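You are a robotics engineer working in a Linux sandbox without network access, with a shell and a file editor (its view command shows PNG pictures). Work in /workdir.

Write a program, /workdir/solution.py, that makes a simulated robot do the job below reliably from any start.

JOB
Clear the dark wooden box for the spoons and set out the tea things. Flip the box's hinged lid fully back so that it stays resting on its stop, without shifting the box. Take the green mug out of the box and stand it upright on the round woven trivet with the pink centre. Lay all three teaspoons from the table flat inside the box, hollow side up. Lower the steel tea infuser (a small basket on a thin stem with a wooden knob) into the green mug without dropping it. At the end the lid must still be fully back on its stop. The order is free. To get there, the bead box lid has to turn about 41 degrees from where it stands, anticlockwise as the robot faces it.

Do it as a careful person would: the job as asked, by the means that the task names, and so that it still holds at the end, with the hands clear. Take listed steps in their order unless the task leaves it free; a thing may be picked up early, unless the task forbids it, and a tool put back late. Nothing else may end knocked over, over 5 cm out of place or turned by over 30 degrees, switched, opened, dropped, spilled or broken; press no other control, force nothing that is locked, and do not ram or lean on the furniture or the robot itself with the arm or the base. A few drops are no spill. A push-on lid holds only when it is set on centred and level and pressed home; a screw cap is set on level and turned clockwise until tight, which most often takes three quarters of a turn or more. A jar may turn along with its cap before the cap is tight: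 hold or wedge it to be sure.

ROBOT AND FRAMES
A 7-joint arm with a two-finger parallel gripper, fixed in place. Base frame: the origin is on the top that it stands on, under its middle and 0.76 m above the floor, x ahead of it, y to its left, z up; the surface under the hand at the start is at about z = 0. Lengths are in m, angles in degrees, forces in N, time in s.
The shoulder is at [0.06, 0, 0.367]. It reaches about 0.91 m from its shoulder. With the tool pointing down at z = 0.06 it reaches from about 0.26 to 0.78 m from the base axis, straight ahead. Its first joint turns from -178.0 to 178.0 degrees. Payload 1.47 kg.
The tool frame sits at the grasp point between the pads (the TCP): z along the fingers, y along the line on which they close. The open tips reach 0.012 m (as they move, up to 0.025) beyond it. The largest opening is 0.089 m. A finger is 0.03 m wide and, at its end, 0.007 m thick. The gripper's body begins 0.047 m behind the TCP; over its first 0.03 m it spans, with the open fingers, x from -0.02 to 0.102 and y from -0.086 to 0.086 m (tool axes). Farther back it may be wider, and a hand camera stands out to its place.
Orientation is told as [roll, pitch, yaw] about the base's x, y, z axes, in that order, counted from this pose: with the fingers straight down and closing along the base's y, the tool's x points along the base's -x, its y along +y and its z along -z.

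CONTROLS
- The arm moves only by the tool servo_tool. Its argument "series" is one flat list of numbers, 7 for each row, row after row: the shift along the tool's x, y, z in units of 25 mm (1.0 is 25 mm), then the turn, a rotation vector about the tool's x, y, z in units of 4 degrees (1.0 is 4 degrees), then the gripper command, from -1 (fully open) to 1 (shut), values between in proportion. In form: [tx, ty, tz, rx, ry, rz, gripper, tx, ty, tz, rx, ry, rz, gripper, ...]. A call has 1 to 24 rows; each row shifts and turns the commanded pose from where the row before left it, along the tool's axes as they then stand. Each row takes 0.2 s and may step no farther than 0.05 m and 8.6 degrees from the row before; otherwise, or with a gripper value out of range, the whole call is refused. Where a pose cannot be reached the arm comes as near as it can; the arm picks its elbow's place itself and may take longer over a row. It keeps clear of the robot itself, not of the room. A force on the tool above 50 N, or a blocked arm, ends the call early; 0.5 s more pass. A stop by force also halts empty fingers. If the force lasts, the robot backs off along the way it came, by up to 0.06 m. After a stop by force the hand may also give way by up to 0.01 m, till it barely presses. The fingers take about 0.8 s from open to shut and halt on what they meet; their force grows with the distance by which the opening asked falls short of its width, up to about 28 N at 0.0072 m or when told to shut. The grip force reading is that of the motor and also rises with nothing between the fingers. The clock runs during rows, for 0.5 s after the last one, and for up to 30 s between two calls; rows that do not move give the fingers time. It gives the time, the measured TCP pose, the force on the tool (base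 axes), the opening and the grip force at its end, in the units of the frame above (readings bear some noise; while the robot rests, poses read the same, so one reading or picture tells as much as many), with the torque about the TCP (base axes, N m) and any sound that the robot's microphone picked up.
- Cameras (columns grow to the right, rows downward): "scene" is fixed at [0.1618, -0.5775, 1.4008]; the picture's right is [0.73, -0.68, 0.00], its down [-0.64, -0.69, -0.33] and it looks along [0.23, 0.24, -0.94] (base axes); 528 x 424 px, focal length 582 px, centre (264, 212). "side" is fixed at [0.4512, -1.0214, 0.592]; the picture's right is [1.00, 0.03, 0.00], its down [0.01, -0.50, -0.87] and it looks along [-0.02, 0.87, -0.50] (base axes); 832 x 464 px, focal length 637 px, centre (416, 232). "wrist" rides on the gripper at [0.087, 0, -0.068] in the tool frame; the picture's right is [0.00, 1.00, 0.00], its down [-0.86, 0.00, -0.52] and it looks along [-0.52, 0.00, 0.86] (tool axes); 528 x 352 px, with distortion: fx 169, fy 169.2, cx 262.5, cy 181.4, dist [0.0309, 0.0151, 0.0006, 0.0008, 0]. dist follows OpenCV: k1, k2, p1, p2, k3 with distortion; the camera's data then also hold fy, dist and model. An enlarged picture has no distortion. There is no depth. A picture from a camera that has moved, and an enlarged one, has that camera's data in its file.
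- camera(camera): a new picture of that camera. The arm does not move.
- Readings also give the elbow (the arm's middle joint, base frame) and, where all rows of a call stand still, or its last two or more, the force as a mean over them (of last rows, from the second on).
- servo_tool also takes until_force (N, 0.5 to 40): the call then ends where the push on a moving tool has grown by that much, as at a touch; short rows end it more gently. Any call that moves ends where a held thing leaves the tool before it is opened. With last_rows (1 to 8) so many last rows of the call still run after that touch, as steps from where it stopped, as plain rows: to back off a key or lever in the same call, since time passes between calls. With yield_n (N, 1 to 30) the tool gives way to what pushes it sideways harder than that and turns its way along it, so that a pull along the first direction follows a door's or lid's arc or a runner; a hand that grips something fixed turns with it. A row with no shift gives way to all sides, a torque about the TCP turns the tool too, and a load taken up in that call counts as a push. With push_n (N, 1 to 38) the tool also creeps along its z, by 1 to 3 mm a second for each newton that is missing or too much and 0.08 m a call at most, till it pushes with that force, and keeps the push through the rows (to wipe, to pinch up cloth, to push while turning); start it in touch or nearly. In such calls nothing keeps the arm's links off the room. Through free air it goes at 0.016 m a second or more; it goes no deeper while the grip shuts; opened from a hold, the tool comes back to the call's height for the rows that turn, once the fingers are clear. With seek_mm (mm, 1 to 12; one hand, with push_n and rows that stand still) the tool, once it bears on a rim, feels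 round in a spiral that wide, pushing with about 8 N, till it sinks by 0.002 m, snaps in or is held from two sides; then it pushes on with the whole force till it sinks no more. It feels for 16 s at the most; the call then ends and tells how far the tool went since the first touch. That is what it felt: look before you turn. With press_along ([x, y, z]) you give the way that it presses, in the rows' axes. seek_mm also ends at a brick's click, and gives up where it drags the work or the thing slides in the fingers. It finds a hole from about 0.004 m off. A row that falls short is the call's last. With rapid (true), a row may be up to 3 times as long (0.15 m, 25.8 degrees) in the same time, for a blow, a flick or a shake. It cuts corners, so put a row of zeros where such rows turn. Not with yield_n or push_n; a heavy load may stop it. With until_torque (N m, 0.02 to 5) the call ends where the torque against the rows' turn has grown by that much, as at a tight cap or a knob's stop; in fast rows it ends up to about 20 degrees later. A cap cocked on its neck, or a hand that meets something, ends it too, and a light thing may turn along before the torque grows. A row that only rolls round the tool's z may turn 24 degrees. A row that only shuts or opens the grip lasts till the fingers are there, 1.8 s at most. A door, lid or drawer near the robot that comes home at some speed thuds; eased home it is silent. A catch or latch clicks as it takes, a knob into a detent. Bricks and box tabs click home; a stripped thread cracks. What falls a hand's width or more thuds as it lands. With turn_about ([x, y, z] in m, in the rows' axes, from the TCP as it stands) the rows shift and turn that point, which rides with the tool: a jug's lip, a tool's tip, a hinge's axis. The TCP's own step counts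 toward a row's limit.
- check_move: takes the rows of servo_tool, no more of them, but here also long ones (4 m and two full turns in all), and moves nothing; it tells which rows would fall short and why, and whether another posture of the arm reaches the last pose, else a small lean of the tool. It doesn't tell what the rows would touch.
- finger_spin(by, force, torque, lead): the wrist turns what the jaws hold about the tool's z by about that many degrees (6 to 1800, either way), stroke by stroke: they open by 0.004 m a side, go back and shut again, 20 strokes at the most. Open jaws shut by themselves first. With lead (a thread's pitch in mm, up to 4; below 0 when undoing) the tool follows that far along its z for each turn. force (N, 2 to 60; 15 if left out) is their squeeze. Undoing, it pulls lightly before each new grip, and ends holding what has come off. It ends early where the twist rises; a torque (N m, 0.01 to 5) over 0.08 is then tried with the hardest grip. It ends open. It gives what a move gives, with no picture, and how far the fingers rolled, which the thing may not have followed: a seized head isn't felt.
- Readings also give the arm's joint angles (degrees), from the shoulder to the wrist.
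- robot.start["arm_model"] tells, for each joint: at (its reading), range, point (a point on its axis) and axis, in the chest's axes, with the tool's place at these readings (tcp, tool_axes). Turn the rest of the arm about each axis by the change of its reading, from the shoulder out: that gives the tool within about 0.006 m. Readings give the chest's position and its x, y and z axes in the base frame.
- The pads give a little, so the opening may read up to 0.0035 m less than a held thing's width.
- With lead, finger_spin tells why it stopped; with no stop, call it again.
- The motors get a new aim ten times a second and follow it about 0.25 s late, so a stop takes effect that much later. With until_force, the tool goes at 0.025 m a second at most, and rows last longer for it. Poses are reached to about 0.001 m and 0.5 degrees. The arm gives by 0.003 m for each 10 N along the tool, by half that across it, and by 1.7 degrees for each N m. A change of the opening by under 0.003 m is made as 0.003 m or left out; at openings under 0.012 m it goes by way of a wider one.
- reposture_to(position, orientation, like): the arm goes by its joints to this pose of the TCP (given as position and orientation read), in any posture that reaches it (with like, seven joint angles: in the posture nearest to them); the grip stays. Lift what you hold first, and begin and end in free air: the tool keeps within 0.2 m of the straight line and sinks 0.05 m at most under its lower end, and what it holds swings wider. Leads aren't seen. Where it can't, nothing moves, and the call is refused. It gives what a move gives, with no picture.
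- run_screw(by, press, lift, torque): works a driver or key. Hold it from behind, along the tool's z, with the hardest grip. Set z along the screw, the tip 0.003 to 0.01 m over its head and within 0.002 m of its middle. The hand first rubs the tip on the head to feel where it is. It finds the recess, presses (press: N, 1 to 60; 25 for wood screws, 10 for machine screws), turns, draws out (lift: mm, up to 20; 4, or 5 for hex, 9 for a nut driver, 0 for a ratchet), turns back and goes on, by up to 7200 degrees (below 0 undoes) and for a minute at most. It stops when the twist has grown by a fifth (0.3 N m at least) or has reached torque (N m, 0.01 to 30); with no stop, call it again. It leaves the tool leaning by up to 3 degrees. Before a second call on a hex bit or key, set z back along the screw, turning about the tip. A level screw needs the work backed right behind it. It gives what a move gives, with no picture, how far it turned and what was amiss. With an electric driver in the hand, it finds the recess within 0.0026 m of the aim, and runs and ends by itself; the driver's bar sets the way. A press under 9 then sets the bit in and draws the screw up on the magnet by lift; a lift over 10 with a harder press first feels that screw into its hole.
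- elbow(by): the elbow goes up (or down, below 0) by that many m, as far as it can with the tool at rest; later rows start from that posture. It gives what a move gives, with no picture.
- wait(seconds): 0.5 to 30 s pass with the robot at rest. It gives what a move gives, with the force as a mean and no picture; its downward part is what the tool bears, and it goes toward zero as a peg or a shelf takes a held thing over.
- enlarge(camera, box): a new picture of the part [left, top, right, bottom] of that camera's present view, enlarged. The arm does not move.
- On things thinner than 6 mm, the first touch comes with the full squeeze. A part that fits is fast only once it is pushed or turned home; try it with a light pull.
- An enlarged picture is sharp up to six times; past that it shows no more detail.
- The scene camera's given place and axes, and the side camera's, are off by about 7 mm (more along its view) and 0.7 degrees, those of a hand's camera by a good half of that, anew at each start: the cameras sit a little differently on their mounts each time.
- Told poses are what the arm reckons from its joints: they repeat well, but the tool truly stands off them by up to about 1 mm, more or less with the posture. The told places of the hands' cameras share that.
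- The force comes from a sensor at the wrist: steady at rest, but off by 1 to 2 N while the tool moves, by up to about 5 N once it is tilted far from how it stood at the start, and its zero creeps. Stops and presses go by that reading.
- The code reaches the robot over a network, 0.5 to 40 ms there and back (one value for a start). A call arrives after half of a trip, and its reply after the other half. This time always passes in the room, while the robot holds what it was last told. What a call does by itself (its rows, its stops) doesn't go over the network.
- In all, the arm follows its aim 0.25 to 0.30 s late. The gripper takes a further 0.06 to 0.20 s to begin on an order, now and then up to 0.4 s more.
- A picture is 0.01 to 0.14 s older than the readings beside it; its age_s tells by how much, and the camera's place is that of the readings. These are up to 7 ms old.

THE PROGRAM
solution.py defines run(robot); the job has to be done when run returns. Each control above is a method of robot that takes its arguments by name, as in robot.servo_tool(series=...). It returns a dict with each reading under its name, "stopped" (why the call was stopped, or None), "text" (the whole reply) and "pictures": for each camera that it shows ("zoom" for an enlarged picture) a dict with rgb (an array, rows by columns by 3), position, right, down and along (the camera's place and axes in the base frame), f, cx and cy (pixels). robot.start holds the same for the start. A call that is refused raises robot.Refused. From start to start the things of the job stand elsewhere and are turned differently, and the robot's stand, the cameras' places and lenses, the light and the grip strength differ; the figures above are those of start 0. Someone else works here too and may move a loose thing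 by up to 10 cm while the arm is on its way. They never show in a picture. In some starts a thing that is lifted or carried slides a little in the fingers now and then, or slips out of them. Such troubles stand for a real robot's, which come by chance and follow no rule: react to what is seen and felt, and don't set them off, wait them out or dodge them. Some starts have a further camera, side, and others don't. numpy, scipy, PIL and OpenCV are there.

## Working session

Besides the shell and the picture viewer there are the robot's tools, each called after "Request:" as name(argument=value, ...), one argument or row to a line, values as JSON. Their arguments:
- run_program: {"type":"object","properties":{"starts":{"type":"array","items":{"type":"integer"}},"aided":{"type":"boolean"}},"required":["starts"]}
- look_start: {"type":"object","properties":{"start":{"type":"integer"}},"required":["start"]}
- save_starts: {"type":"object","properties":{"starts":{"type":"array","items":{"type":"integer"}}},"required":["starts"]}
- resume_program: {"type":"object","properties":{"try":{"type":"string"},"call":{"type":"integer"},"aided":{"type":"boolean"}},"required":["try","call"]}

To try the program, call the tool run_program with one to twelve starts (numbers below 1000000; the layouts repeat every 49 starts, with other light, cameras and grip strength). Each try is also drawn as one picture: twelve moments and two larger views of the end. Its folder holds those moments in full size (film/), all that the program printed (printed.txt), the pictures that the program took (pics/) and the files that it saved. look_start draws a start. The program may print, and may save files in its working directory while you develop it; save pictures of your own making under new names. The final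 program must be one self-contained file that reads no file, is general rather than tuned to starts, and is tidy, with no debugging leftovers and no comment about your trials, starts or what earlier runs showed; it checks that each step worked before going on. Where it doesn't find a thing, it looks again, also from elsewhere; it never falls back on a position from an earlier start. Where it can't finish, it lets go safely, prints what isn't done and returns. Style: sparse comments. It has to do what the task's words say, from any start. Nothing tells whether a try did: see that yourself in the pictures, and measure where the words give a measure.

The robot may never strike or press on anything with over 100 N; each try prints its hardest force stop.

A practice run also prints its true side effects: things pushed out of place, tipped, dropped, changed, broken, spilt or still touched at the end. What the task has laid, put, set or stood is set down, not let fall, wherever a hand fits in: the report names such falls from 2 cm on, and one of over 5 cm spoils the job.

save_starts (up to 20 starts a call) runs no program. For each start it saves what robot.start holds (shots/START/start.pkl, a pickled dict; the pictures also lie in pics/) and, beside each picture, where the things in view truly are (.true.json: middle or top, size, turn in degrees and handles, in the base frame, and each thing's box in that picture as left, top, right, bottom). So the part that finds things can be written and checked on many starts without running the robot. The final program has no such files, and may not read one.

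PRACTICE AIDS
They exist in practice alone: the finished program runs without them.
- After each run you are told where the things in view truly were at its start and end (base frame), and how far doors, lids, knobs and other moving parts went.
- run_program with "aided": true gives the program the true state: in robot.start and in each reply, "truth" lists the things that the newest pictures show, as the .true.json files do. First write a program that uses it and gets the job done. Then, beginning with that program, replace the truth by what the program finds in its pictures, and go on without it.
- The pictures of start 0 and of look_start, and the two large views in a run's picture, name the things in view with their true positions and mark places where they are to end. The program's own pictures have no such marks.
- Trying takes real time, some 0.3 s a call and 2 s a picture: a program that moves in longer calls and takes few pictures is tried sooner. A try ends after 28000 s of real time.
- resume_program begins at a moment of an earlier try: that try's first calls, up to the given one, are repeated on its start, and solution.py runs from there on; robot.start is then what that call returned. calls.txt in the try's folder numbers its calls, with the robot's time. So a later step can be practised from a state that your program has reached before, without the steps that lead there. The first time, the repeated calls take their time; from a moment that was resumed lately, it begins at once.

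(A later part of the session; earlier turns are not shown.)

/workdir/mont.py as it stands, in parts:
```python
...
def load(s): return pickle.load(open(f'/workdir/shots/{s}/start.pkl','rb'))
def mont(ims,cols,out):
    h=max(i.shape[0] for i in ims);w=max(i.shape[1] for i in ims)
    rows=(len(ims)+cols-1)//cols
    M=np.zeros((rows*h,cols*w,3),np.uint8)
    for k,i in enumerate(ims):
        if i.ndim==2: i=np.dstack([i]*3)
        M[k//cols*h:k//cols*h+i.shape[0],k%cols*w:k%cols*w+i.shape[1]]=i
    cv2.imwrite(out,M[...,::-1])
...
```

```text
truly, at the end (base frame, m): bead box lid middle [0.7, 0.105, 0.124], turned to 58.6 degrees (shut 0.0, open 100.0); mug middle [0.698, 0.075, 0.054], turned 0.0 degrees; round weaving middle [0.437, 0.336, 0.021], turned 0.0 degrees; teaspoon middle [0.474, -0.075, 0.007], turned -179.0 degrees; teaspoon middle [0.248, -0.048, 0.007], turned 34.0 degrees; teaspoon middle [0.624, 0.198, 0.007], turned 178.0 degrees; filled tea infuser middle [0.747, 0.451, 0.07], turned 6.0 degrees; bead box middle [0.7, 0.07, 0.028], turned 0.0 degrees; smallest embroidery hoop middle [0.648, 0.344, 0.014], turned 100.0 degrees; smallest embroidery hoop outer ring middle [0.652, 0.345, 0.014], turned 100.0 degrees; ten-centimetre embroidery hoop middle [0.545, 0.312, 0.005], turned 159.0 degrees; ten-centimetre embroidery hoop outer ring middle [0.546, 0.316, 0.005], turned 159.0 degrees; plain bamboo ring middle [0.646, 0.346, 0.005], turned 0.0 degrees; smallest embroidery hoop screw middle [0.695, 0.359, 0.014], turned to 0.0 degrees (shut 0.0, open 360.0); count key middle [0.81, 0.189, 0.02], slid to -0.0 (shut 0.0, open 0.003); row counter middle [0.81, 0.205, 0.01], turned 0.0 degrees
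truly, parts that move: bead box lid turns from 0 (shut) to 100 (open) degrees: 58.6 at the start, 58.6 to 58.6 on the way, 58.6 at the end; tea bag tag turns from -35 (shut) to 35 (open) degrees: 1.2 at the start, 1.2 to 1.2 on the way, 1.2 at the end; smallest embroidery hoop screw turns from 0 (shut) to 360 (open) degrees: 0 at the start, 0 to 0 on the way, 0 at the end; ten-centimetre embroidery hoop screw turns from 0 (shut) to 360 (open) degrees: 0 at the start, 0 to 0 on the way, 0 at the end; count key slides from 0 (shut) to 3 (open) mm: -0 at the start, -0 to -0 on the way, -0 at the end; red clear key slides from 0 (shut) to 3 (open) mm: -0 at the start, -0 to -0 on the way, -0 at the end
3, 10.0, -51.4, 110.1, 12.2, 44.3, -8.4] gap 0.0888 clk 11.4
path [ 0.5623 -0.29    0.36  ] err [-0.1  0.8 -1.5] 0.51 None F [0.6, -0.4, 0.1] q [7.5, 7.8, -38.9, 111.1, 6.6, 42.8, -4.2] gap 0.0888 clk 13.4
path [ 0.6378 -0.0506  0.36  ] err [ 0.  -0.3  0.8] 0.3 None F [0.7, -0.8, -0.4] q [19.3, 6.7, -25.3, 110.9, 4.0, 43.0, -2.9] gap 0.0888 clk 15.4
path [0.605  0.1984 0.36  ] err [-1.1  0.2  0.9] 0.28 None F [0.7, -0.7, -0.2] q [31.0, 6.0, -11.4, 111.2, 1.8, 42.7, -1.1] gap 0.0888 clk 17.4
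path [0.4701 0.4101 0.36  ] err [-0.3 -0.9  1.3] 0.22 None F [0.9, -0.5, -0.4] q [42.9, 5.9, 2.1, 111.1, -0.4, 42.9, 0.2] gap 0.0888 clk 19.4
path [0.4  0.1  0.24] err [ 0.9 -0.5 -0.4] 0.69 None F [0.0, 0.0, -0.2] q [26.2, -15.0, -10.1, 147.8, -3.1, 47.0, -108.4] gap 0.0888 clk 22.3
path [0.4  0.1  0.24] err [ 0.5  0.  -0.3] 0.78 None F [-0.1, 0.2, 0.0] q [0.7, -15.1, 15.7, 147.5, 5.4, 47.5, 106.4] gap 0.0888 clk 29.1
path [0.7  0.03 0.28] err [1.2 2.2 0.3] 0.49 None F [0.2, 0.1, -0.2] q [-3.4, 37.3, 9.3, 72.6, -5.8, 70.8, 95.5] gap 0.0888 clk 31.5
path [0.67 0.01 0.28] err [0.  0.5 0.1] 0.47 None F [0.7, -0.4, -0.3] q [-19.5, 20.5, 22.9, 105.1, -12.6, 41.1, 9.3] gap 0.0888 clk 34.5
path [0.6786 0.4061 0.2408] err [ 1.7 -2.  -0.5] 0.28 None F [1.4, -0.8, -0.8] q [17.7, 40.4, 14.7, 93.9, -40.9, 6.5, 31.3] gap 0.0888 clk 38.1
path [0.7134 0.4289 0.1745] err [ 0.5 -0.3  2.1] 0.11 None F [1.7, -1.0, -0.6] q [21.9, 54.7, 11.4, 79.6, -40.6, 5.7, 30.7] gap 0.0888 clk 39.2
path [0.691  0.4142 0.2842] err [-1.2 -0.3 -3.1] 0.24 None F [1.7, -0.9, -0.8] q [16.0, 39.0, 18.9, 90.3, -36.9, 11.8, 26.6] gap 0.0888 clk 40.4
path [0.3922 0.2961 0.27  ] err [-0.   1.8  1.3] 0.2 None F [0.0, 0.0, -0.3] q [-3.6, -1.0, 45.3, 127.5, 0.9, 53.1, -0.5] gap 0.0888 clk 43.5
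path [ 0.474 -0.075  0.25 ] err [-0.2 -0.4  0.6] 0.41 None F [0.0, 0.2, -0.3] q [-26.6, -3.3, 16.2, 133.9, 1.2, 49.7, -12.1] gap 0.0888 clk 46.4
path [ 0.3216 -0.0668  0.25  ] err [ 0.3  0.7 -0.4] 0.3 None F [0.0, 0.2, -0.2] q [-23.4, -36.3, 9.4, 161.9, 7.0, 54.0, -54.1] gap 0.0888 clk 48.0
go [ 0.3216 -0.0668  0.11  ] err [-0.5 -0.8 -0.2] 0.44 None F [0.0, 0.1, -0.3] q [-24.8, -5.7, 11.5, 169.2, 4.3, 16.6, -51.5] gap 0.0888 clk 49.4 [] 1.1
go [ 0.3216 -0.0668  0.25  ] err [-0.7  0.1 -0.2] 0.42 None F [0.0, 0.3, 0.0] q [-23.7, -36.5, 9.7, 162.0, 7.1, 54.2, -54.2] gap 0.0888 clk 51.0 [] 1.1
path [0.624 0.198 0.25 ] err [ 0.5 -0.3 -0.2] 0.3 None F [0.0, 0.2, -0.2] q [-2.1, 31.5, 27.1, 90.5, -15.8, 62.1, 31.1] gap 0.0888 clk 54.8
```

```bash
ls /workdir/runs
```

```text
004_start3
005_start3
006_start35
007_start0
007_start1
007_start17
007_start21
007_start24
007_start35
007_start40
007_start43
007_start47
007_start48
007_start5
007_start8
```

```bash
cd /workdir && ls && cat base.py && cat solution.py | head -150
```

```text
base.py
meas.py
mm.py
mont.py
ov.py
pics
pk.py
runs
shots
solution.py
start0
tab.py
v
import time, pickle
import numpy as np
import cv2
from scipy.spatial.transform import Rotation as Rot
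DOWN = np.diag([-1.0, 1.0, -1.0])
def rot(rpy): return Rot.from_euler('xyz', rpy, degrees=True).as_matrix() @ DOWN
def rpy(R): return Rot.from_matrix(R @ DOWN).as_euler('xyz', degrees=True)
def Rz(a): return Rot.from_euler('z', a, degrees=True).as_matrix()
def aim(heading, tilt=0, roll=0):
    return Rot.from_euler('ZYX', [heading, -tilt, roll], degrees=True).as_matrix() @ np.diag([1.0,-1.0,-1.0])
class Arm:
    def __init__(s, robot):
        s.robot=robot; s.grip=-1.0; s.take(robot.start); s.n=0
    def take(s,r):
        s.r=r; s.p=np.array(r['position'],float); s.R=rot(r['orientation']); return r
    def rows(s,p,R,step=0.04,turn=8.0,grip=None):
        g=s.grip if grip is None else grip
        p=np.array(p,float)
        rv=Rot.from_matrix(s.R.T@R).as_rotvec()
        n=int(max(1,np.ceil(np.linalg.norm(p-s.p)/step),np.ceil(np.degrees(np.linalg.norm(rv))/turn)))
        out=[];Rc=s.R
        for i in range(n):
            out.append([*(Rc.T@(p-s.p)/n/0.025),*(np.degrees(rv)/n/4),g]); Rc=Rc@Rot.from_rotvec(rv/n).as_matrix()
        return out
    def go(s,p,R=None,step=0.04,turn=8.0,grip=None,**k):
        R=s.R if R is None else R
        if grip is not None: s.grip=grip
        rows=s.rows(p,R,step,turn)
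        for i in range(0,len(rows),24):
            t=time.time()
            r=s.take(s.robot.servo_tool(series=[float(x) for row in rows[i:i+24] for x in row],**k))
            print('go',np.round(p,4),'err',np.round((s.p-p)*1000,1),np.round(np.degrees(Rot.from_matrix(R.T@s.R).magnitude()),2),r['stopped'],'F',r['force'],'q',r['joint angles'],'gap',r['finger_gap'],'clk',r['clock'],list(r.get('pictures',{})),round(time.time()-t,1))
            if r['stopped']: break
        return r
    def still(s,grip=None,n=1):
        if grip is not None: s.grip=grip
        r=s.take(s.robot.servo_tool(series=[0,0,0,0,0,0,s.grip]*n))
        print('still',s.grip,r['position'],r['stopped'],'F',r['force'],r['wrist_torque'],'gap',r['finger_gap'],r['grasp_force'],'clk',r['clock'])
        return r
    def save(s,r,name):
        pickle.dump(dict(r),open(f'{s.n:02d}_{name}.pkl','wb')); s.n+=1
        return r
def project(c,P):
    d=np.asarray(P,float)-c['position']
    z=d@c['along']; x=d@c['right']/z; y=d@c['down']/z
    if c.get('dist') is not None:
        k1,k2,p1,p2,k3=c['dist']; r2=x*x+y*y; k=1+r2*(k1+r2*(k2+r2*k3))
        x,y=x*k+2*p1*x*y+p2*(r2+2*x*x), y*k+p1*(r2+2*y*y)+2*p2*x*y
    return np.stack([c['cx']+c['f']*x,c['cy']+c.get('fy',c['f'])*y],-1)
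def boxof(c,P,r):
    u=project(c,np.asarray(P)+r*np.array([[i,j,k] for i in(-1,1) for j in (-1,1) for k in (-.5,.5)]))
    h,w=c['rgb'].shape[:2]
    return [int(max(0,u[:,0].min())),int(max(0,u[:,1].min())),int(min(w,u[:,0].max())),int(min(h,u[:,1].max()))]
SH=np.array([0.06,0.0])
def wrap(a): return (a+180)%360-180
def azim(p): return np.degrees(np.arctan2(p[1]-SH[1],p[0]-SH[0]))
def gcmd(gap): return float(np.clip(1-2*gap/0.0888,-1,1))
class Arm2(Arm):
    def path(s,poses,**k):
        rows=[];p0,R0=s.p,s.R
        for p,R in poses:
            rows.append([*(R0.T@(p-p0)/0.025),*(np.degrees(Rot.from_matrix(R0.T@R).as_rotvec())/4),s.grip]); p0,R0=p,R
        for i in range(0,len(rows),24):
            r=s.take(s.robot.servo_tool(series=[float(x) for row in rows[i:i+24] for x in row],**k))
            if r['stopped']: break
        print('path',np.round(p,4),'err',np.round((s.p-p)*1000,1),np.round(np.degrees(Rot.from_matrix(R.T@s.R).magnitude()),2),r['stopped'],'F',r['force'],'q',r['joint angles'],'gap',r['finger_gap'],'clk',r['clock'])
        return r
    def swing(s,p,R,step=0.04):
        def polar(p,R):
            az=azim(p); e=Rot.from_matrix(Rz(-az)@R@np.diag([1.,-1,-1])).as_euler('ZYX',degrees=True)
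            return np.array([np.hypot(*(p[:2]-SH)),az,p[2],*e])
        p=np.array(p,float);a,b=polar(s.p,s.R),polar(p,R)
        def at(t):
            r,az,z,*e=a+(b-a)*t
            return np.array([SH[0]+r*np.cos(np.radians(az)),r*np.sin(np.radians(az)),z]),Rz(az)@Rot.from_euler('ZYX',e,degrees=True).as_matrix()@np.diag([1.,-1,-1])
        n=1
        while True:
            P=[at(t) for t in np.linspace(0,1,n+1)]
            if all(np.linalg.norm(u[0]-v[0])<step and np.degrees(Rot.from_matrix(u[1].T@v[1]).magnitude())<8 for u,v in zip(P,P[1:])): break
            n+=1
        return s.path(P[1:])
    def pic(s,cam,name=None):
        r=s.robot.camera(camera=cam)
        if name: s.save(r,name)
        s.last=r
        return r['pictures'][cam]
    def zoom(s,cam,P,rad,name):
        c=s.pic(cam) if cam=='wrist' or cam not in s.robot.start['pictures'] else s.robot.start['pictures'][cam]
        try: s.save(s.robot.enlarge(camera=cam,box=boxof(c,P,rad)),name)
        except s.robot.Refused as e: print('refused',e)
def things(r):
    T=r['truth']
    return T['things'] if isinstance(T,dict) else T
import time, pickle
import numpy as np
import cv2
from scipy.spatial.transform import Rotation as Rot
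DOWN = np.diag([-1.0, 1.0, -1.0])
def rot(rpy): return Rot.from_euler('xyz', rpy, degrees=True).as_matrix() @ DOWN
def rpy(R): return Rot.from_matrix(R @ DOWN).as_euler('xyz', degrees=True)
def Rz(a): return Rot.from_euler('z', a, degrees=True).as_matrix()
def aim(heading, tilt=0, roll=0):
    return Rot.from_euler('ZYX', [heading, -tilt, roll], degrees=True).as_matrix() @ np.diag([1.0,-1.0,-1.0])
class Arm:
    def __init__(s, robot):
        s.robot=robot; s.grip=-1.0; s.take(robot.start); s.n=0
    def take(s,r):
        s.r=r; s.p=np.array(r['position'],float); s.R=rot(r['orientation']); return r
    def rows(s,p,R,step=0.04,turn=8.0,grip=None):
        g=s.grip if grip is None else grip
        p=np.array(p,float)
        rv=Rot.from_matrix(s.R.T@R).as_rotvec()
        n=int(max(1,np.ceil(np.linalg.norm(p-s.p)/step),np.ceil(np.degrees(np.linalg.norm(rv))/turn)))
        out=[];Rc=s.R
        for i in range(n):
            out.append([*(Rc.T@(p-s.p)/n/0.025),*(np.degrees(rv)/n/4),g]); Rc=Rc@Rot.from_rotvec(rv/n).as_matrix()
        return out
    def go(s,p,R=None,step=0.04,turn=8.0,grip=None,**k):
        R=s.R if R is None else R
        if grip is not None: s.grip=grip
        rows=s.rows(p,R,step,turn)
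        for i in range(0,len(rows),24):
            t=time.time()
            r=s.take(s.robot.servo_tool(series=[float(x) for row in rows[i:i+24] for x in row],**k))
            print('go',np.round(p,4),'err',np.round((s.p-p)*1000,1),np.round(np.degrees(Rot.from_matrix(R.T@s.R).magnitude()),2),r['stopped'],'F',r['force'],'q',r['joint angles'],'gap',r['finger_gap'],'clk',r['clock'],list(r.get('pictures',{})),round(time.time()-t,1))
            if r['stopped']: break
        return r
    def still(s,grip=None,n=1):
        if grip is not None: s.grip=grip
        r=s.take(s.robot.servo_tool(series=[0,0,0,0,0,0,s.grip]*n))
        print('still',s.grip,r['position'],r['stopped'],'F',r['force'],r['wrist_torque'],'gap',r['finger_gap'],r['grasp_force'],'clk',r['clock'])
        return r
    def save(s,r,name):
        pickle.dump(dict(r),open(f'{s.n:02d}_{name}.pkl','wb')); s.n+=1
        return r
def project(c,P):
    d=np.asarray(P,float)-c['position']
    z=d@c['along']; x=d@c['right']/z; y=d@c['down']/z
    if c.get('dist') is not None:
        k1,k2,p1,p2,k3=c['dist']; r2=x*x+y*y; k=1+r2*(k1+r2*(k2+r2*k3))
        x,y=x*k+2*p1*x*y+p2*(r2+2*x*x), y*k+p1*(r2+2*y*y)+2*p2*x*y
    return np.stack([c['cx']+c['f']*x,c['cy']+c.get('fy',c['f'])*y],-1)
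def boxof(c,P,r):
    u=project(c,np.asarray(P)+r*np.array([[i,j,k] for i in(-1,1) for j in (-1,1) for k in (-.5,.5)]))
    h,w=c['rgb'].shape[:2]
    return [int(max(0,u[:,0].min())),int(max(0,u[:,1].min())),int(min(w,u[:,0].max())),int(min(h,u[:,1].max()))]
SH=np.array([0.06,0.0])
def wrap(a): return (a+180)%360-180
def azim(p): return np.degrees(np.arctan2(p[1]-SH[1],p[0]-SH[0]))
def gcmd(gap): return float(np.clip(1-2*gap/0.0888,-1,1))
class Arm2(Arm):
    def path(s,poses,**k):
        rows=[];p0,R0=s.p,s.R
        for p,R in poses:
            rows.append([*(R0.T@(p-p0)/0.025),*(np.degrees(Rot.from_matrix(R0.T@R).as_rotvec())/4),s.grip]); p0,R0=p,R
        for i in range(0,len(rows),24):
            r=s.take(s.robot.servo_tool(series=[float(x) for row in rows[i:i+24] for x in row],**k))
            if r['stopped']: break
        print('path',np.round(p,4),'err',np.round((s.p-p)*1000,1),np.round(np.degrees(Rot.from_matrix(R.T@s.R).magnitude()),2),r['stopped'],'F',r['force'],'q',r['joint angles'],'gap',r['finger_gap'],'clk',r['clock'])
        return r
    def swing(s,p,R,step=0.04):
        def polar(p,R):
            az=azim(p); e=Rot.from_matrix(Rz(-az)@R@np.diag([1.,-1,-1])).as_euler('ZYX',degrees=True)
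            return np.array([np.hypot(*(p[:2]-SH)),az,p[2],*e])
        p=np.array(p,float);a,b=polar(s.p,s.R),polar(p,R)
        def at(t):
            r,az,z,*e=a+(b-a)*t
            return np.array([SH[0]+r*np.cos(np.radians(az)),r*np.sin(np.radians(az)),z]),Rz(az)@Rot.from_euler('ZYX',e,degrees=True).as_matrix()@np.diag([1.,-1,-1])
        n=1
        while True:
            P=[at(t) for t in np.linspace(0,1,n+1)]
            if all(np.linalg.norm(u[0]-v[0])<step and np.degrees(Rot.from_matrix(u[1].T@v[1]).magnitude())<8 for u,v in zip(P,P[1:])): break
            n+=1
        return s.path(P[1:])
    def pic(s,cam,name=None):
        r=s.robot.camera(camera=cam)
        if name: s.save(r,name)
        s.last=r
        return r['pictures'][cam]
    def zoom(s,cam,P,rad,name):
        c=s.pic(cam) if cam=='wrist' or cam not in s.robot.start['pictures'] else s.robot.start['pictures'][cam]
        try: s.save(s.robot.enlarge(camera=cam,box=boxof(c,P,rad)),name)
        except s.robot.Refused as e: print('refused',e)
def things(r):
    T=r['truth']
    return T['things'] if isinstance(T,dict) else T
def run(robot):
    a=Arm2(robot)
    T=things(robot.start)
    for cam in robot.start['pictures']: pass
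    D=[]
    def polar(r,az,z): return np.array([SH[0]+r*np.cos(np.radians(az)),r*np.sin(np.radians(az)),z])
    def jump(p,R,h):
        az=azim(p)
        r=a.take(robot.reposture_to(position=[float(x) for x in p],orientation=rpy(R).tolist(),like=[az,15,0,115,0,55,wrap(az-h)]))
        print('jump',np.round(p,3),np.round((a.p-p)*1000,1),r['joint angles'],r['clock'])
    def shot(name,box=[88,0,440,235]):
        r=robot.enlarge(camera='wrist',box=box); D.append(dict(name=name,pic=r['pictures']['zoom'],truth=things(r),p=a.p,R=a.R))
    for az in (45,20,-5,-30,-55):
        if az==45: jump(polar(.36,az,.3),aim(az),az)
        else: a.swing(polar(.36,az,.3),aim(az))
        shot('near')
    for az in (-55,-30,-5,20,45):
        a.swing(polar(.58,az,.36),aim(az,20)); shot('far')
    TT={}
    for d in D:
        for t in d['truth']: TT[(t['name'],tuple(t.get('centre',t.get('top'))))]=t
    g=lambda n:[t for t in TT.values() if t['name']==n]
    lid=g('bead box lid')[0]; yaw=np.degrees(np.arctan2(-lid['axis'][1],-lid['axis'][0])); B=Rz(yaw)
    O=np.array([*lid['pivot'][:2],0])-B@[0,0.072,0]
    for h in (110,-110):
        p=O+B@[-0.3,0.03,0.24]; a.swing(p,aim(azim(p)+h)); shot('cal')
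    a.swing(O+B@[0,-0.04,0.28],aim(yaw-90)); shot('box1')
    a.swing(O+B@[-0.03,-0.06,0.28],aim(yaw,15)); shot('box2')
    c=np.array(g('filled tea infuser')[0]['centre']); c[2]=0.13; az=azim(c); rs=np.hypot(*(c[:2]-SH))
    tilt=float(np.clip((rs-0.66)*260,0,45)); R=aim(az,tilt)
    a.swing(c-R[:,2]*0.1-R[:,0]*0.02+[0,0,.05],R); shot('inf1',[132,60,396,236])
    a.swing(c-R[:,2]*0.06,R); shot('inf2',[132,60,396,236]); a.swing(c-R[:,2]*0.1+[0,0,.08],R)
    tr=np.array([*g('round weaving')[0]['centre'][:2],0.27]); a.swing(tr-Rz(azim(tr))@[.06,0,0],aim(azim(tr))); shot('triv')
    for sp in g('teaspoon'):
        c=np.array(sp['centre']); h=sp['yaw']
        if abs(wrap(h-azim(c)))>90: h+=180
        p=c.copy(); rs=np.hypot(*(c[:2]-SH)); p[:2]=SH+(c[:2]-SH)*max(1,0.27/rs); p[2]=0.25
        a.swing(p,aim(h)); shot('sp1',[132,40,396,216])
        q=B.T@(c-O)
        if abs(q[0])<0.24 and abs(q[1])<0.2: continue
        p[2]=0.11; a.go(p); shot('sp2',[110,30,418,235]); p[2]=0.25; a.go(p)
    pickle.dump(dict(D=D,T=list(TT.values()),O=O,yaw=yaw),open('data.pkl','wb'))
```

```bash
cd /workdir && cat mont.py mm.py pk.py meas.py tab.py; ls runs runs/007_start0; cat shots/0/pics/*scene.true.json | head -60
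```

```text
import pickle,sys,numpy as np,cv2
def load(s): return pickle.load(open(f'/workdir/shots/{s}/start.pkl','rb'))
def mont(ims,cols,out):
    h=max(i.shape[0] for i in ims);w=max(i.shape[1] for i in ims)
    rows=(len(ims)+cols-1)//cols
    M=np.zeros((rows*h,cols*w,3),np.uint8)
    for k,i in enumerate(ims):
        if i.ndim==2: i=np.dstack([i]*3)
        M[k//cols*h:k//cols*h+i.shape[0],k%cols*w:k%cols*w+i.shape[1]]=i
    cv2.imwrite(out,M[...,::-1])
if __name__=='__main__':
    cam=sys.argv[1]; ss=[int(a) for a in sys.argv[3:]]
    ims=[]
    for s in ss:
        i=load(s)['pictures'][cam]['rgb'].copy()
        cv2.putText(i,str(s),(5,20),0,.7,(255,255,0),2); ims.append(i)
    mont(ims,int(sys.argv[2]),'/workdir/v/m.png')
import sys,cv2,numpy as np
from mont import mont
ims=[]
for f in sys.argv[2:]:
    i=cv2.imread(f)[...,::-1].copy(); cv2.putText(i,f.split('/')[-1][:-4],(5,16),0,.5,(255,255,0),1); ims.append(i)
mont(ims,int(sys.argv[1]),'/workdir/v/m.png')
import sys,cv2,numpy as np,pickle,glob
from mont import mont
def ld(run,k):
    f=glob.glob(f'/workdir/runs/{run}*/{k:02d}_*.pkl')[0]
    r=pickle.load(open(f,'rb')); return list(r['pictures'].values())[0],r,f
if __name__=='__main__':
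    ims=[]
    for k in sys.argv[3:]:
        p,r,f=ld(sys.argv[1],int(k)); i=p['rgb'].copy(); cv2.putText(i,f.split('/')[-1][:-4],(5,16),0,.5,(255,255,0),1); ims.append(i)
    mont(ims,int(sys.argv[2]),'/workdir/v/m.png')
from pk import *
from base import *
def plane_img(c,O,U,V,ur,vr,res):
    u=np.arange(ur[0],ur[1],res);v=np.arange(vr[1],vr[0],-res)
    P=np.asarray(O)+u[None,:,None]*np.asarray(U)+v[:,None,None]*np.asarray(V)
    uv=project(c,P).astype(np.float32)
    return cv2.remap(c['rgb'],uv[...,0]-.5,uv[...,1]-.5,cv2.INTER_LINEAR)
def grid(im,ur,vr,res,st=0.01):
    im=im.copy()
    for u in np.arange(np.ceil(ur[0]/st)*st,ur[1],st):
        x=int(round((u-ur[0])/res)); im[::4,min(x,im.shape[1]-1)]=(0,255,255); cv2.putText(im,f'{u*1000:.0f}',(x-8,10),0,.33,(255,255,0))
    for v in np.arange(np.ceil(vr[0]/st)*st,vr[1],st):
        y=int(round((vr[1]-v)/res)); im[min(y,im.shape[0]-1),::4]=(0,255,255); cv2.putText(im,f'{v*1000:.0f}',(0,y),0,.33,(255,255,0))
    return im
if __name__=='__main__':
    ims=[]
    for k in (0,2,3,4):
        c,r,f=ld('005',k); ur,vr=(-.11,.12),(-.04,.19)
        ims.append(grid(plane_img(c,[0.4209,-.13,0.301],[1,0,0],[0,0,1],ur,vr,.0003),ur,vr,.0003))
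    mont(ims,2,'v/m.png')
import json,pickle,glob,os,numpy as np
for s in range(60):
    if not os.path.exists(f'shots/{s}'): continue
    T={}
    for f in glob.glob(f'shots/{s}/pics/*.true.json'):
        for t in json.load(open(f))['things']:
            k=(t['name'],tuple(t.get('centre',t.get('top'))))
            T[k]=t
    st=pickle.load(open(f'shots/{s}/start.pkl','rb'))
    g=lambda n:[t for t in T.values() if t['name']==n]
    o=f"{s} {'S' if 'side' in st['pictures'] else '-'} "
    for t in g('bead box'): o+=f"box{t.get('top',t.get('centre'))}{t['size']}{t['yaw']:.0f} "
    for t in g('bead box lid'): o+=f"lid{t['now']} "
    for t in g('mug'): o+=f"mug{t['centre'][:2]}{t['yaw']:.0f} "
    for t in g('round weaving'): o+=f"tr{t['centre'][:2]} "
    for t in g('filled tea infuser'): o+=f"inf{t['centre'][:2]} "
    for t in g('teaspoon'): o+=f"sp{t['centre'][:2]}{t['yaw']:.0f} "
    print(o.replace(', ',',').replace('0.','.'))
runs:
004_start3
005_start3
006_start35
007_start0
007_start1
007_start17
007_start21
007_start24
007_start35
007_start40
007_start43
007_start47
007_start48
007_start5
007_start8

runs/007_start0:
calls.txt
data.pkl
film
film.png
pics
printed.txt
solution.py
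{"time_s": 0.0, "things": [{"name": "bead box lid", "centre": [0.569, -0.421, 0.124], "handles": [[0.542, -0.448, 0.185]], "moves": "turns", "axis": [-0.71, 0.71, 0.0], "pivot": [0.596, -0.394, 0.055], "now": 58.6, "shut_open": [0.0, 100.0], "box": [298, 226, 403, 249]}, {"name": "mug", "centre": [0.546, -0.44, 0.054], "size": [0.116, 0.078, 0.095], "yaw": -45.0, "tilt": 0, "foot_top_z": [0.006, 0.101], "handles": [[0.584, -0.478, 0.061]], "box": [317, 246, 368, 277]}, {"name": "round weaving", "centre": [0.547, -0.071, 0.021], "size": [0.174, 0.188, 0.023], "yaw": -45.0, "tilt": 0, "foot_top_z": [0.009, 0.033], "box": [205, 125, 274, 194]}, {"name": "teaspoon", "centre": [0.291, -0.359, 0.007], "size": [0.14, 0.029, 0.014], "yaw": -74.0, "tilt": 0, "foot_top_z": [0.0, 0.014], "handles": [[0.285, -0.34, 0.007]], "box": [216, 294, 266, 326]}, {"name": "bead box", "top": [0.545, -0.445, 0.006], "size": [0.2, 0.12], "yaw": -45.0}, {"name": "teaspoon", "centre": [0.156, -0.255, 0.007], "size": [0.14, 0.029, 0.014], "yaw": 80.0, "tilt": 0, "foot_top_z": [0.0, 0.014], "handles": [[0.152, -0.274, 0.007]], "box": [152, 290, 185, 341]}, {"name": "teaspoon", "centre": [0.31, -0.16, 0.007], "size": [0.14, 0.029, 0.014], "yaw": 137.0, "tilt": 0, "foot_top_z": [0.0, 0.014], "handles": [[0.324, -0.173, 0.007]], "box": [164, 239, 221, 250]}, {"name": "filled tea infuser", "centre": [0.82, -0.261, 0.07], "size": [0.04, 0.04, 0.14], "yaw": -59.0, "tilt": 0, "foot_top_z": [0.0, 0.14], "box": [357, 119, 376, 153]}, {"name": "tea bag tag", "centre": [0.509, 0.082, 0.063], "moves": "turns", "axis": [0.64, 0.77, -0.03], "pivot": [0.514, 0.088, 0.098], "now": 1.2, "shut_open": [-35.0, 35.0], "box": [183, 116, 192, 125]}, {"name": "cream mug", "centre": [0.548, 0.079, 0.061], "size": [0.126, 0.087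, 0.108], "yaw": -45.0, "tilt": 2, "foot_top_z": [0.004, 0.117], "box": [174, 87, 226, 137]}, {"name": "blue-grey yarn", "centre": [0.403, 0.001, 0.005], "corners": [[0.443, 0.026, 0.002], [0.433, 0.047, 0.002], [0.378, -0.023, 0.006], [0.402, -0.039, 0.007]], "top_z": 0.012, "box": [167, 159, 191, 192]}, {"name": "thick speckled yarn", "centre": [0.399, -0.032, 0.007], "corners": [[0.4, 0.017, 0.002], [0.363, -0.022, 0.003], [0.366, -0.066, 0.004], [0.453, -0.051, 0.006]], "top_z": 0.017, "box": [173, 173, 209, 206]}, {"name": "long speckled yarn", "centre": [0.422, -0.018, 0.006], "corners": [[0.465, 0.004, 0.002], [0.409, 0.012, 0.008], [0.386, -0.021, 0.017], [0.413, -0.073, 0.002]], "top_z": 0.018, "box": [174, 161, 205, 198]}, {"name": "charcoal yarn", "centre": [0.414, -0.022, 0.004], "corners": [[0.437, -0.007, 0.005], [0.388, -0.006, 0.002], [0.404, -0.045, 0.005], [0.443, -0.043, 0.006]], "top_z": 0.01, "box": [175, 170, 203, 191]}, {"name": "short speckled yarn", "centre": [0.429, -0.027, 0.005], "corners": [[0.455, -0.017, 0.002], [0.421, -0.004, 0.008], [0.401, -0.025, 0.006], [0.451, -0.058, 0.002]], "top_z": 0.011, "box": [183, 170, 209, 186]}, {"name": "slate yarn", "centre": [0.411, -0.027, 0.003], "corners": [[0.405, 0.006, 0.002], [0.38, -0.006, 0.007], [0.413, -0.066, 0.002], [0.436, -0.056, 0.002]], "top_z": 0.01, "box": [172, 176, 204, 194]}]}
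```

```bash
cd /workdir && cat > dv.py <<'E'
import sys,pickle,cv2,numpy as np
from mont import mont
def data(s): return pickle.load(open(f'/workdir/runs/007_start{s}/data.pkl','rb'))
SS=[0,1,5,8,17,21,24,35,40,43,47,48]
if __name__=='__main__':
    d=data(int(sys.argv[1])); ims=[]
    for k in sys.argv[3:]:
        e=d['D'][int(k)]; i=e['pic']['rgb'].copy(); cv2.putText(i,f"{k} {e['name']}",(5,16),0,.5,(255,255,0),1); ims.append(i)
    mont(ims,int(sys.argv[2]),'/workdir/v/m.png')
E
python dv.py 21 3 0 1 2 3 4 5 6 7 8 9 10 11; python - <<'E'
from dv import *
d=data(21)
for k,e in enumerate(d['D']): print(k,e['name'],e['pic']['rgb'].shape,round(e['pic']['f'],1),round(e['pic']['cx'],1),round(e['pic']['cy'],1),np.round(e['pic']['position'],3))
print(d['D'][0]['pic'].keys())
E
```

```text
0 near (354, 528, 3) 264.4 262.5 270.7 [0.376 0.315 0.367]
1 near (354, 528, 3) 264.4 262.5 270.7 [0.48  0.152 0.368]
2 near (354, 528, 3) 264.4 262.5 270.7 [ 0.504 -0.04   0.369]
3 near (354, 528, 3) 264.4 262.5 270.7 [ 0.447 -0.224  0.368]
4 near (354, 528, 3) 264.4 262.5 270.7 [ 0.316 -0.366  0.368]
5 far (354, 528, 3) 264.4 262.5 270.7 [ 0.427 -0.524  0.453]
6 far (354, 528, 3) 264.4 262.5 270.7 [ 0.613 -0.318  0.453]
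7 far (354, 528, 3) 264.4 262.5 270.7 [ 0.696 -0.056  0.454]
8 far (354, 528, 3) 264.4 262.5 270.7 [0.661 0.217 0.454]
9 far (354, 528, 3) 264.4 262.5 270.7 [0.51  0.451 0.455]
10 cal (354, 528, 3) 264.4 262.5 270.7 [0.296 0.166 0.306]
11 cal (354, 528, 3) 264.4 262.5 270.7 [0.348 0.014 0.307]
12 box1 (354, 528, 3) 264.4 262.5 270.7 [ 0.651 -0.056  0.347]
13 box2 (354, 528, 3) 264.4 262.5 270.7 [0.686 0.01  0.369]
14 inf1 (354, 528, 3) 345.1 261.6 243.1 [0.758 0.294 0.351]
15 inf2 (354, 528, 3) 345.1 261.6 243.1 [0.794 0.311 0.287]
16 triv (354, 528, 3) 264.4 262.5 270.7 [0.406 0.355 0.338]
17 sp1 (354, 528, 3) 346.6 261.6 282.8 [0.412 0.107 0.319]
18 sp2 (354, 528, 3) 299.2 262.0 259.7 [0.411 0.107 0.177]
19 sp1 (354, 528, 3) 346.6 261.6 282.8 [ 0.36  -0.154  0.317]
20 sp2 (354, 528, 3) 299.2 262.0 259.7 [ 0.36  -0.154  0.178]
21 sp1 (354, 528, 3) 346.6 261.6 282.8 [0.686 0.178 0.318]
dict_keys(['position', 'right', 'down', 'along', 'f', 'cx', 'cy', 'age_s', 'rgb'])
```

View /workdir/v/m.png

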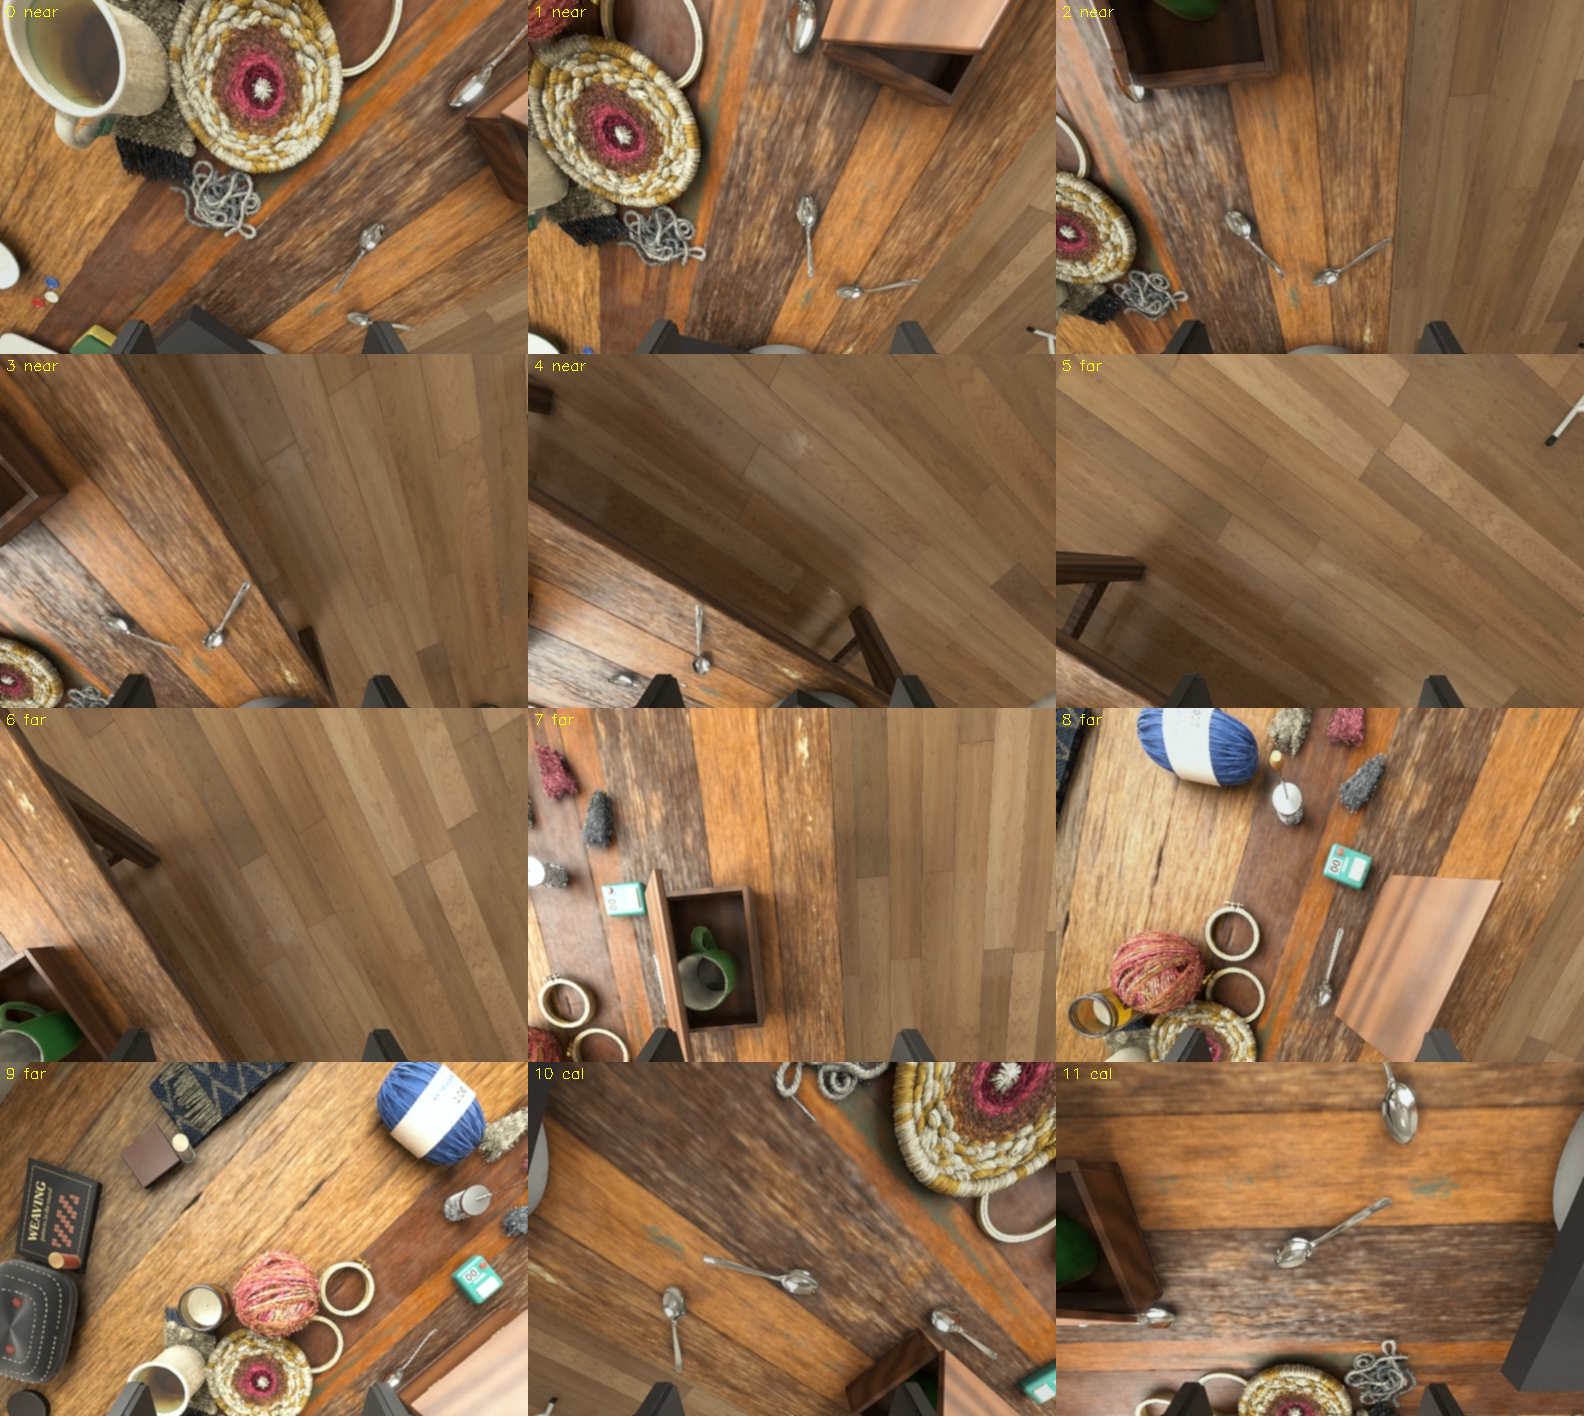

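```bash
cd /workdir && python dv.py 21 3 12 13 14 15 16 17 18 19 21
```

```text
(no output)
```

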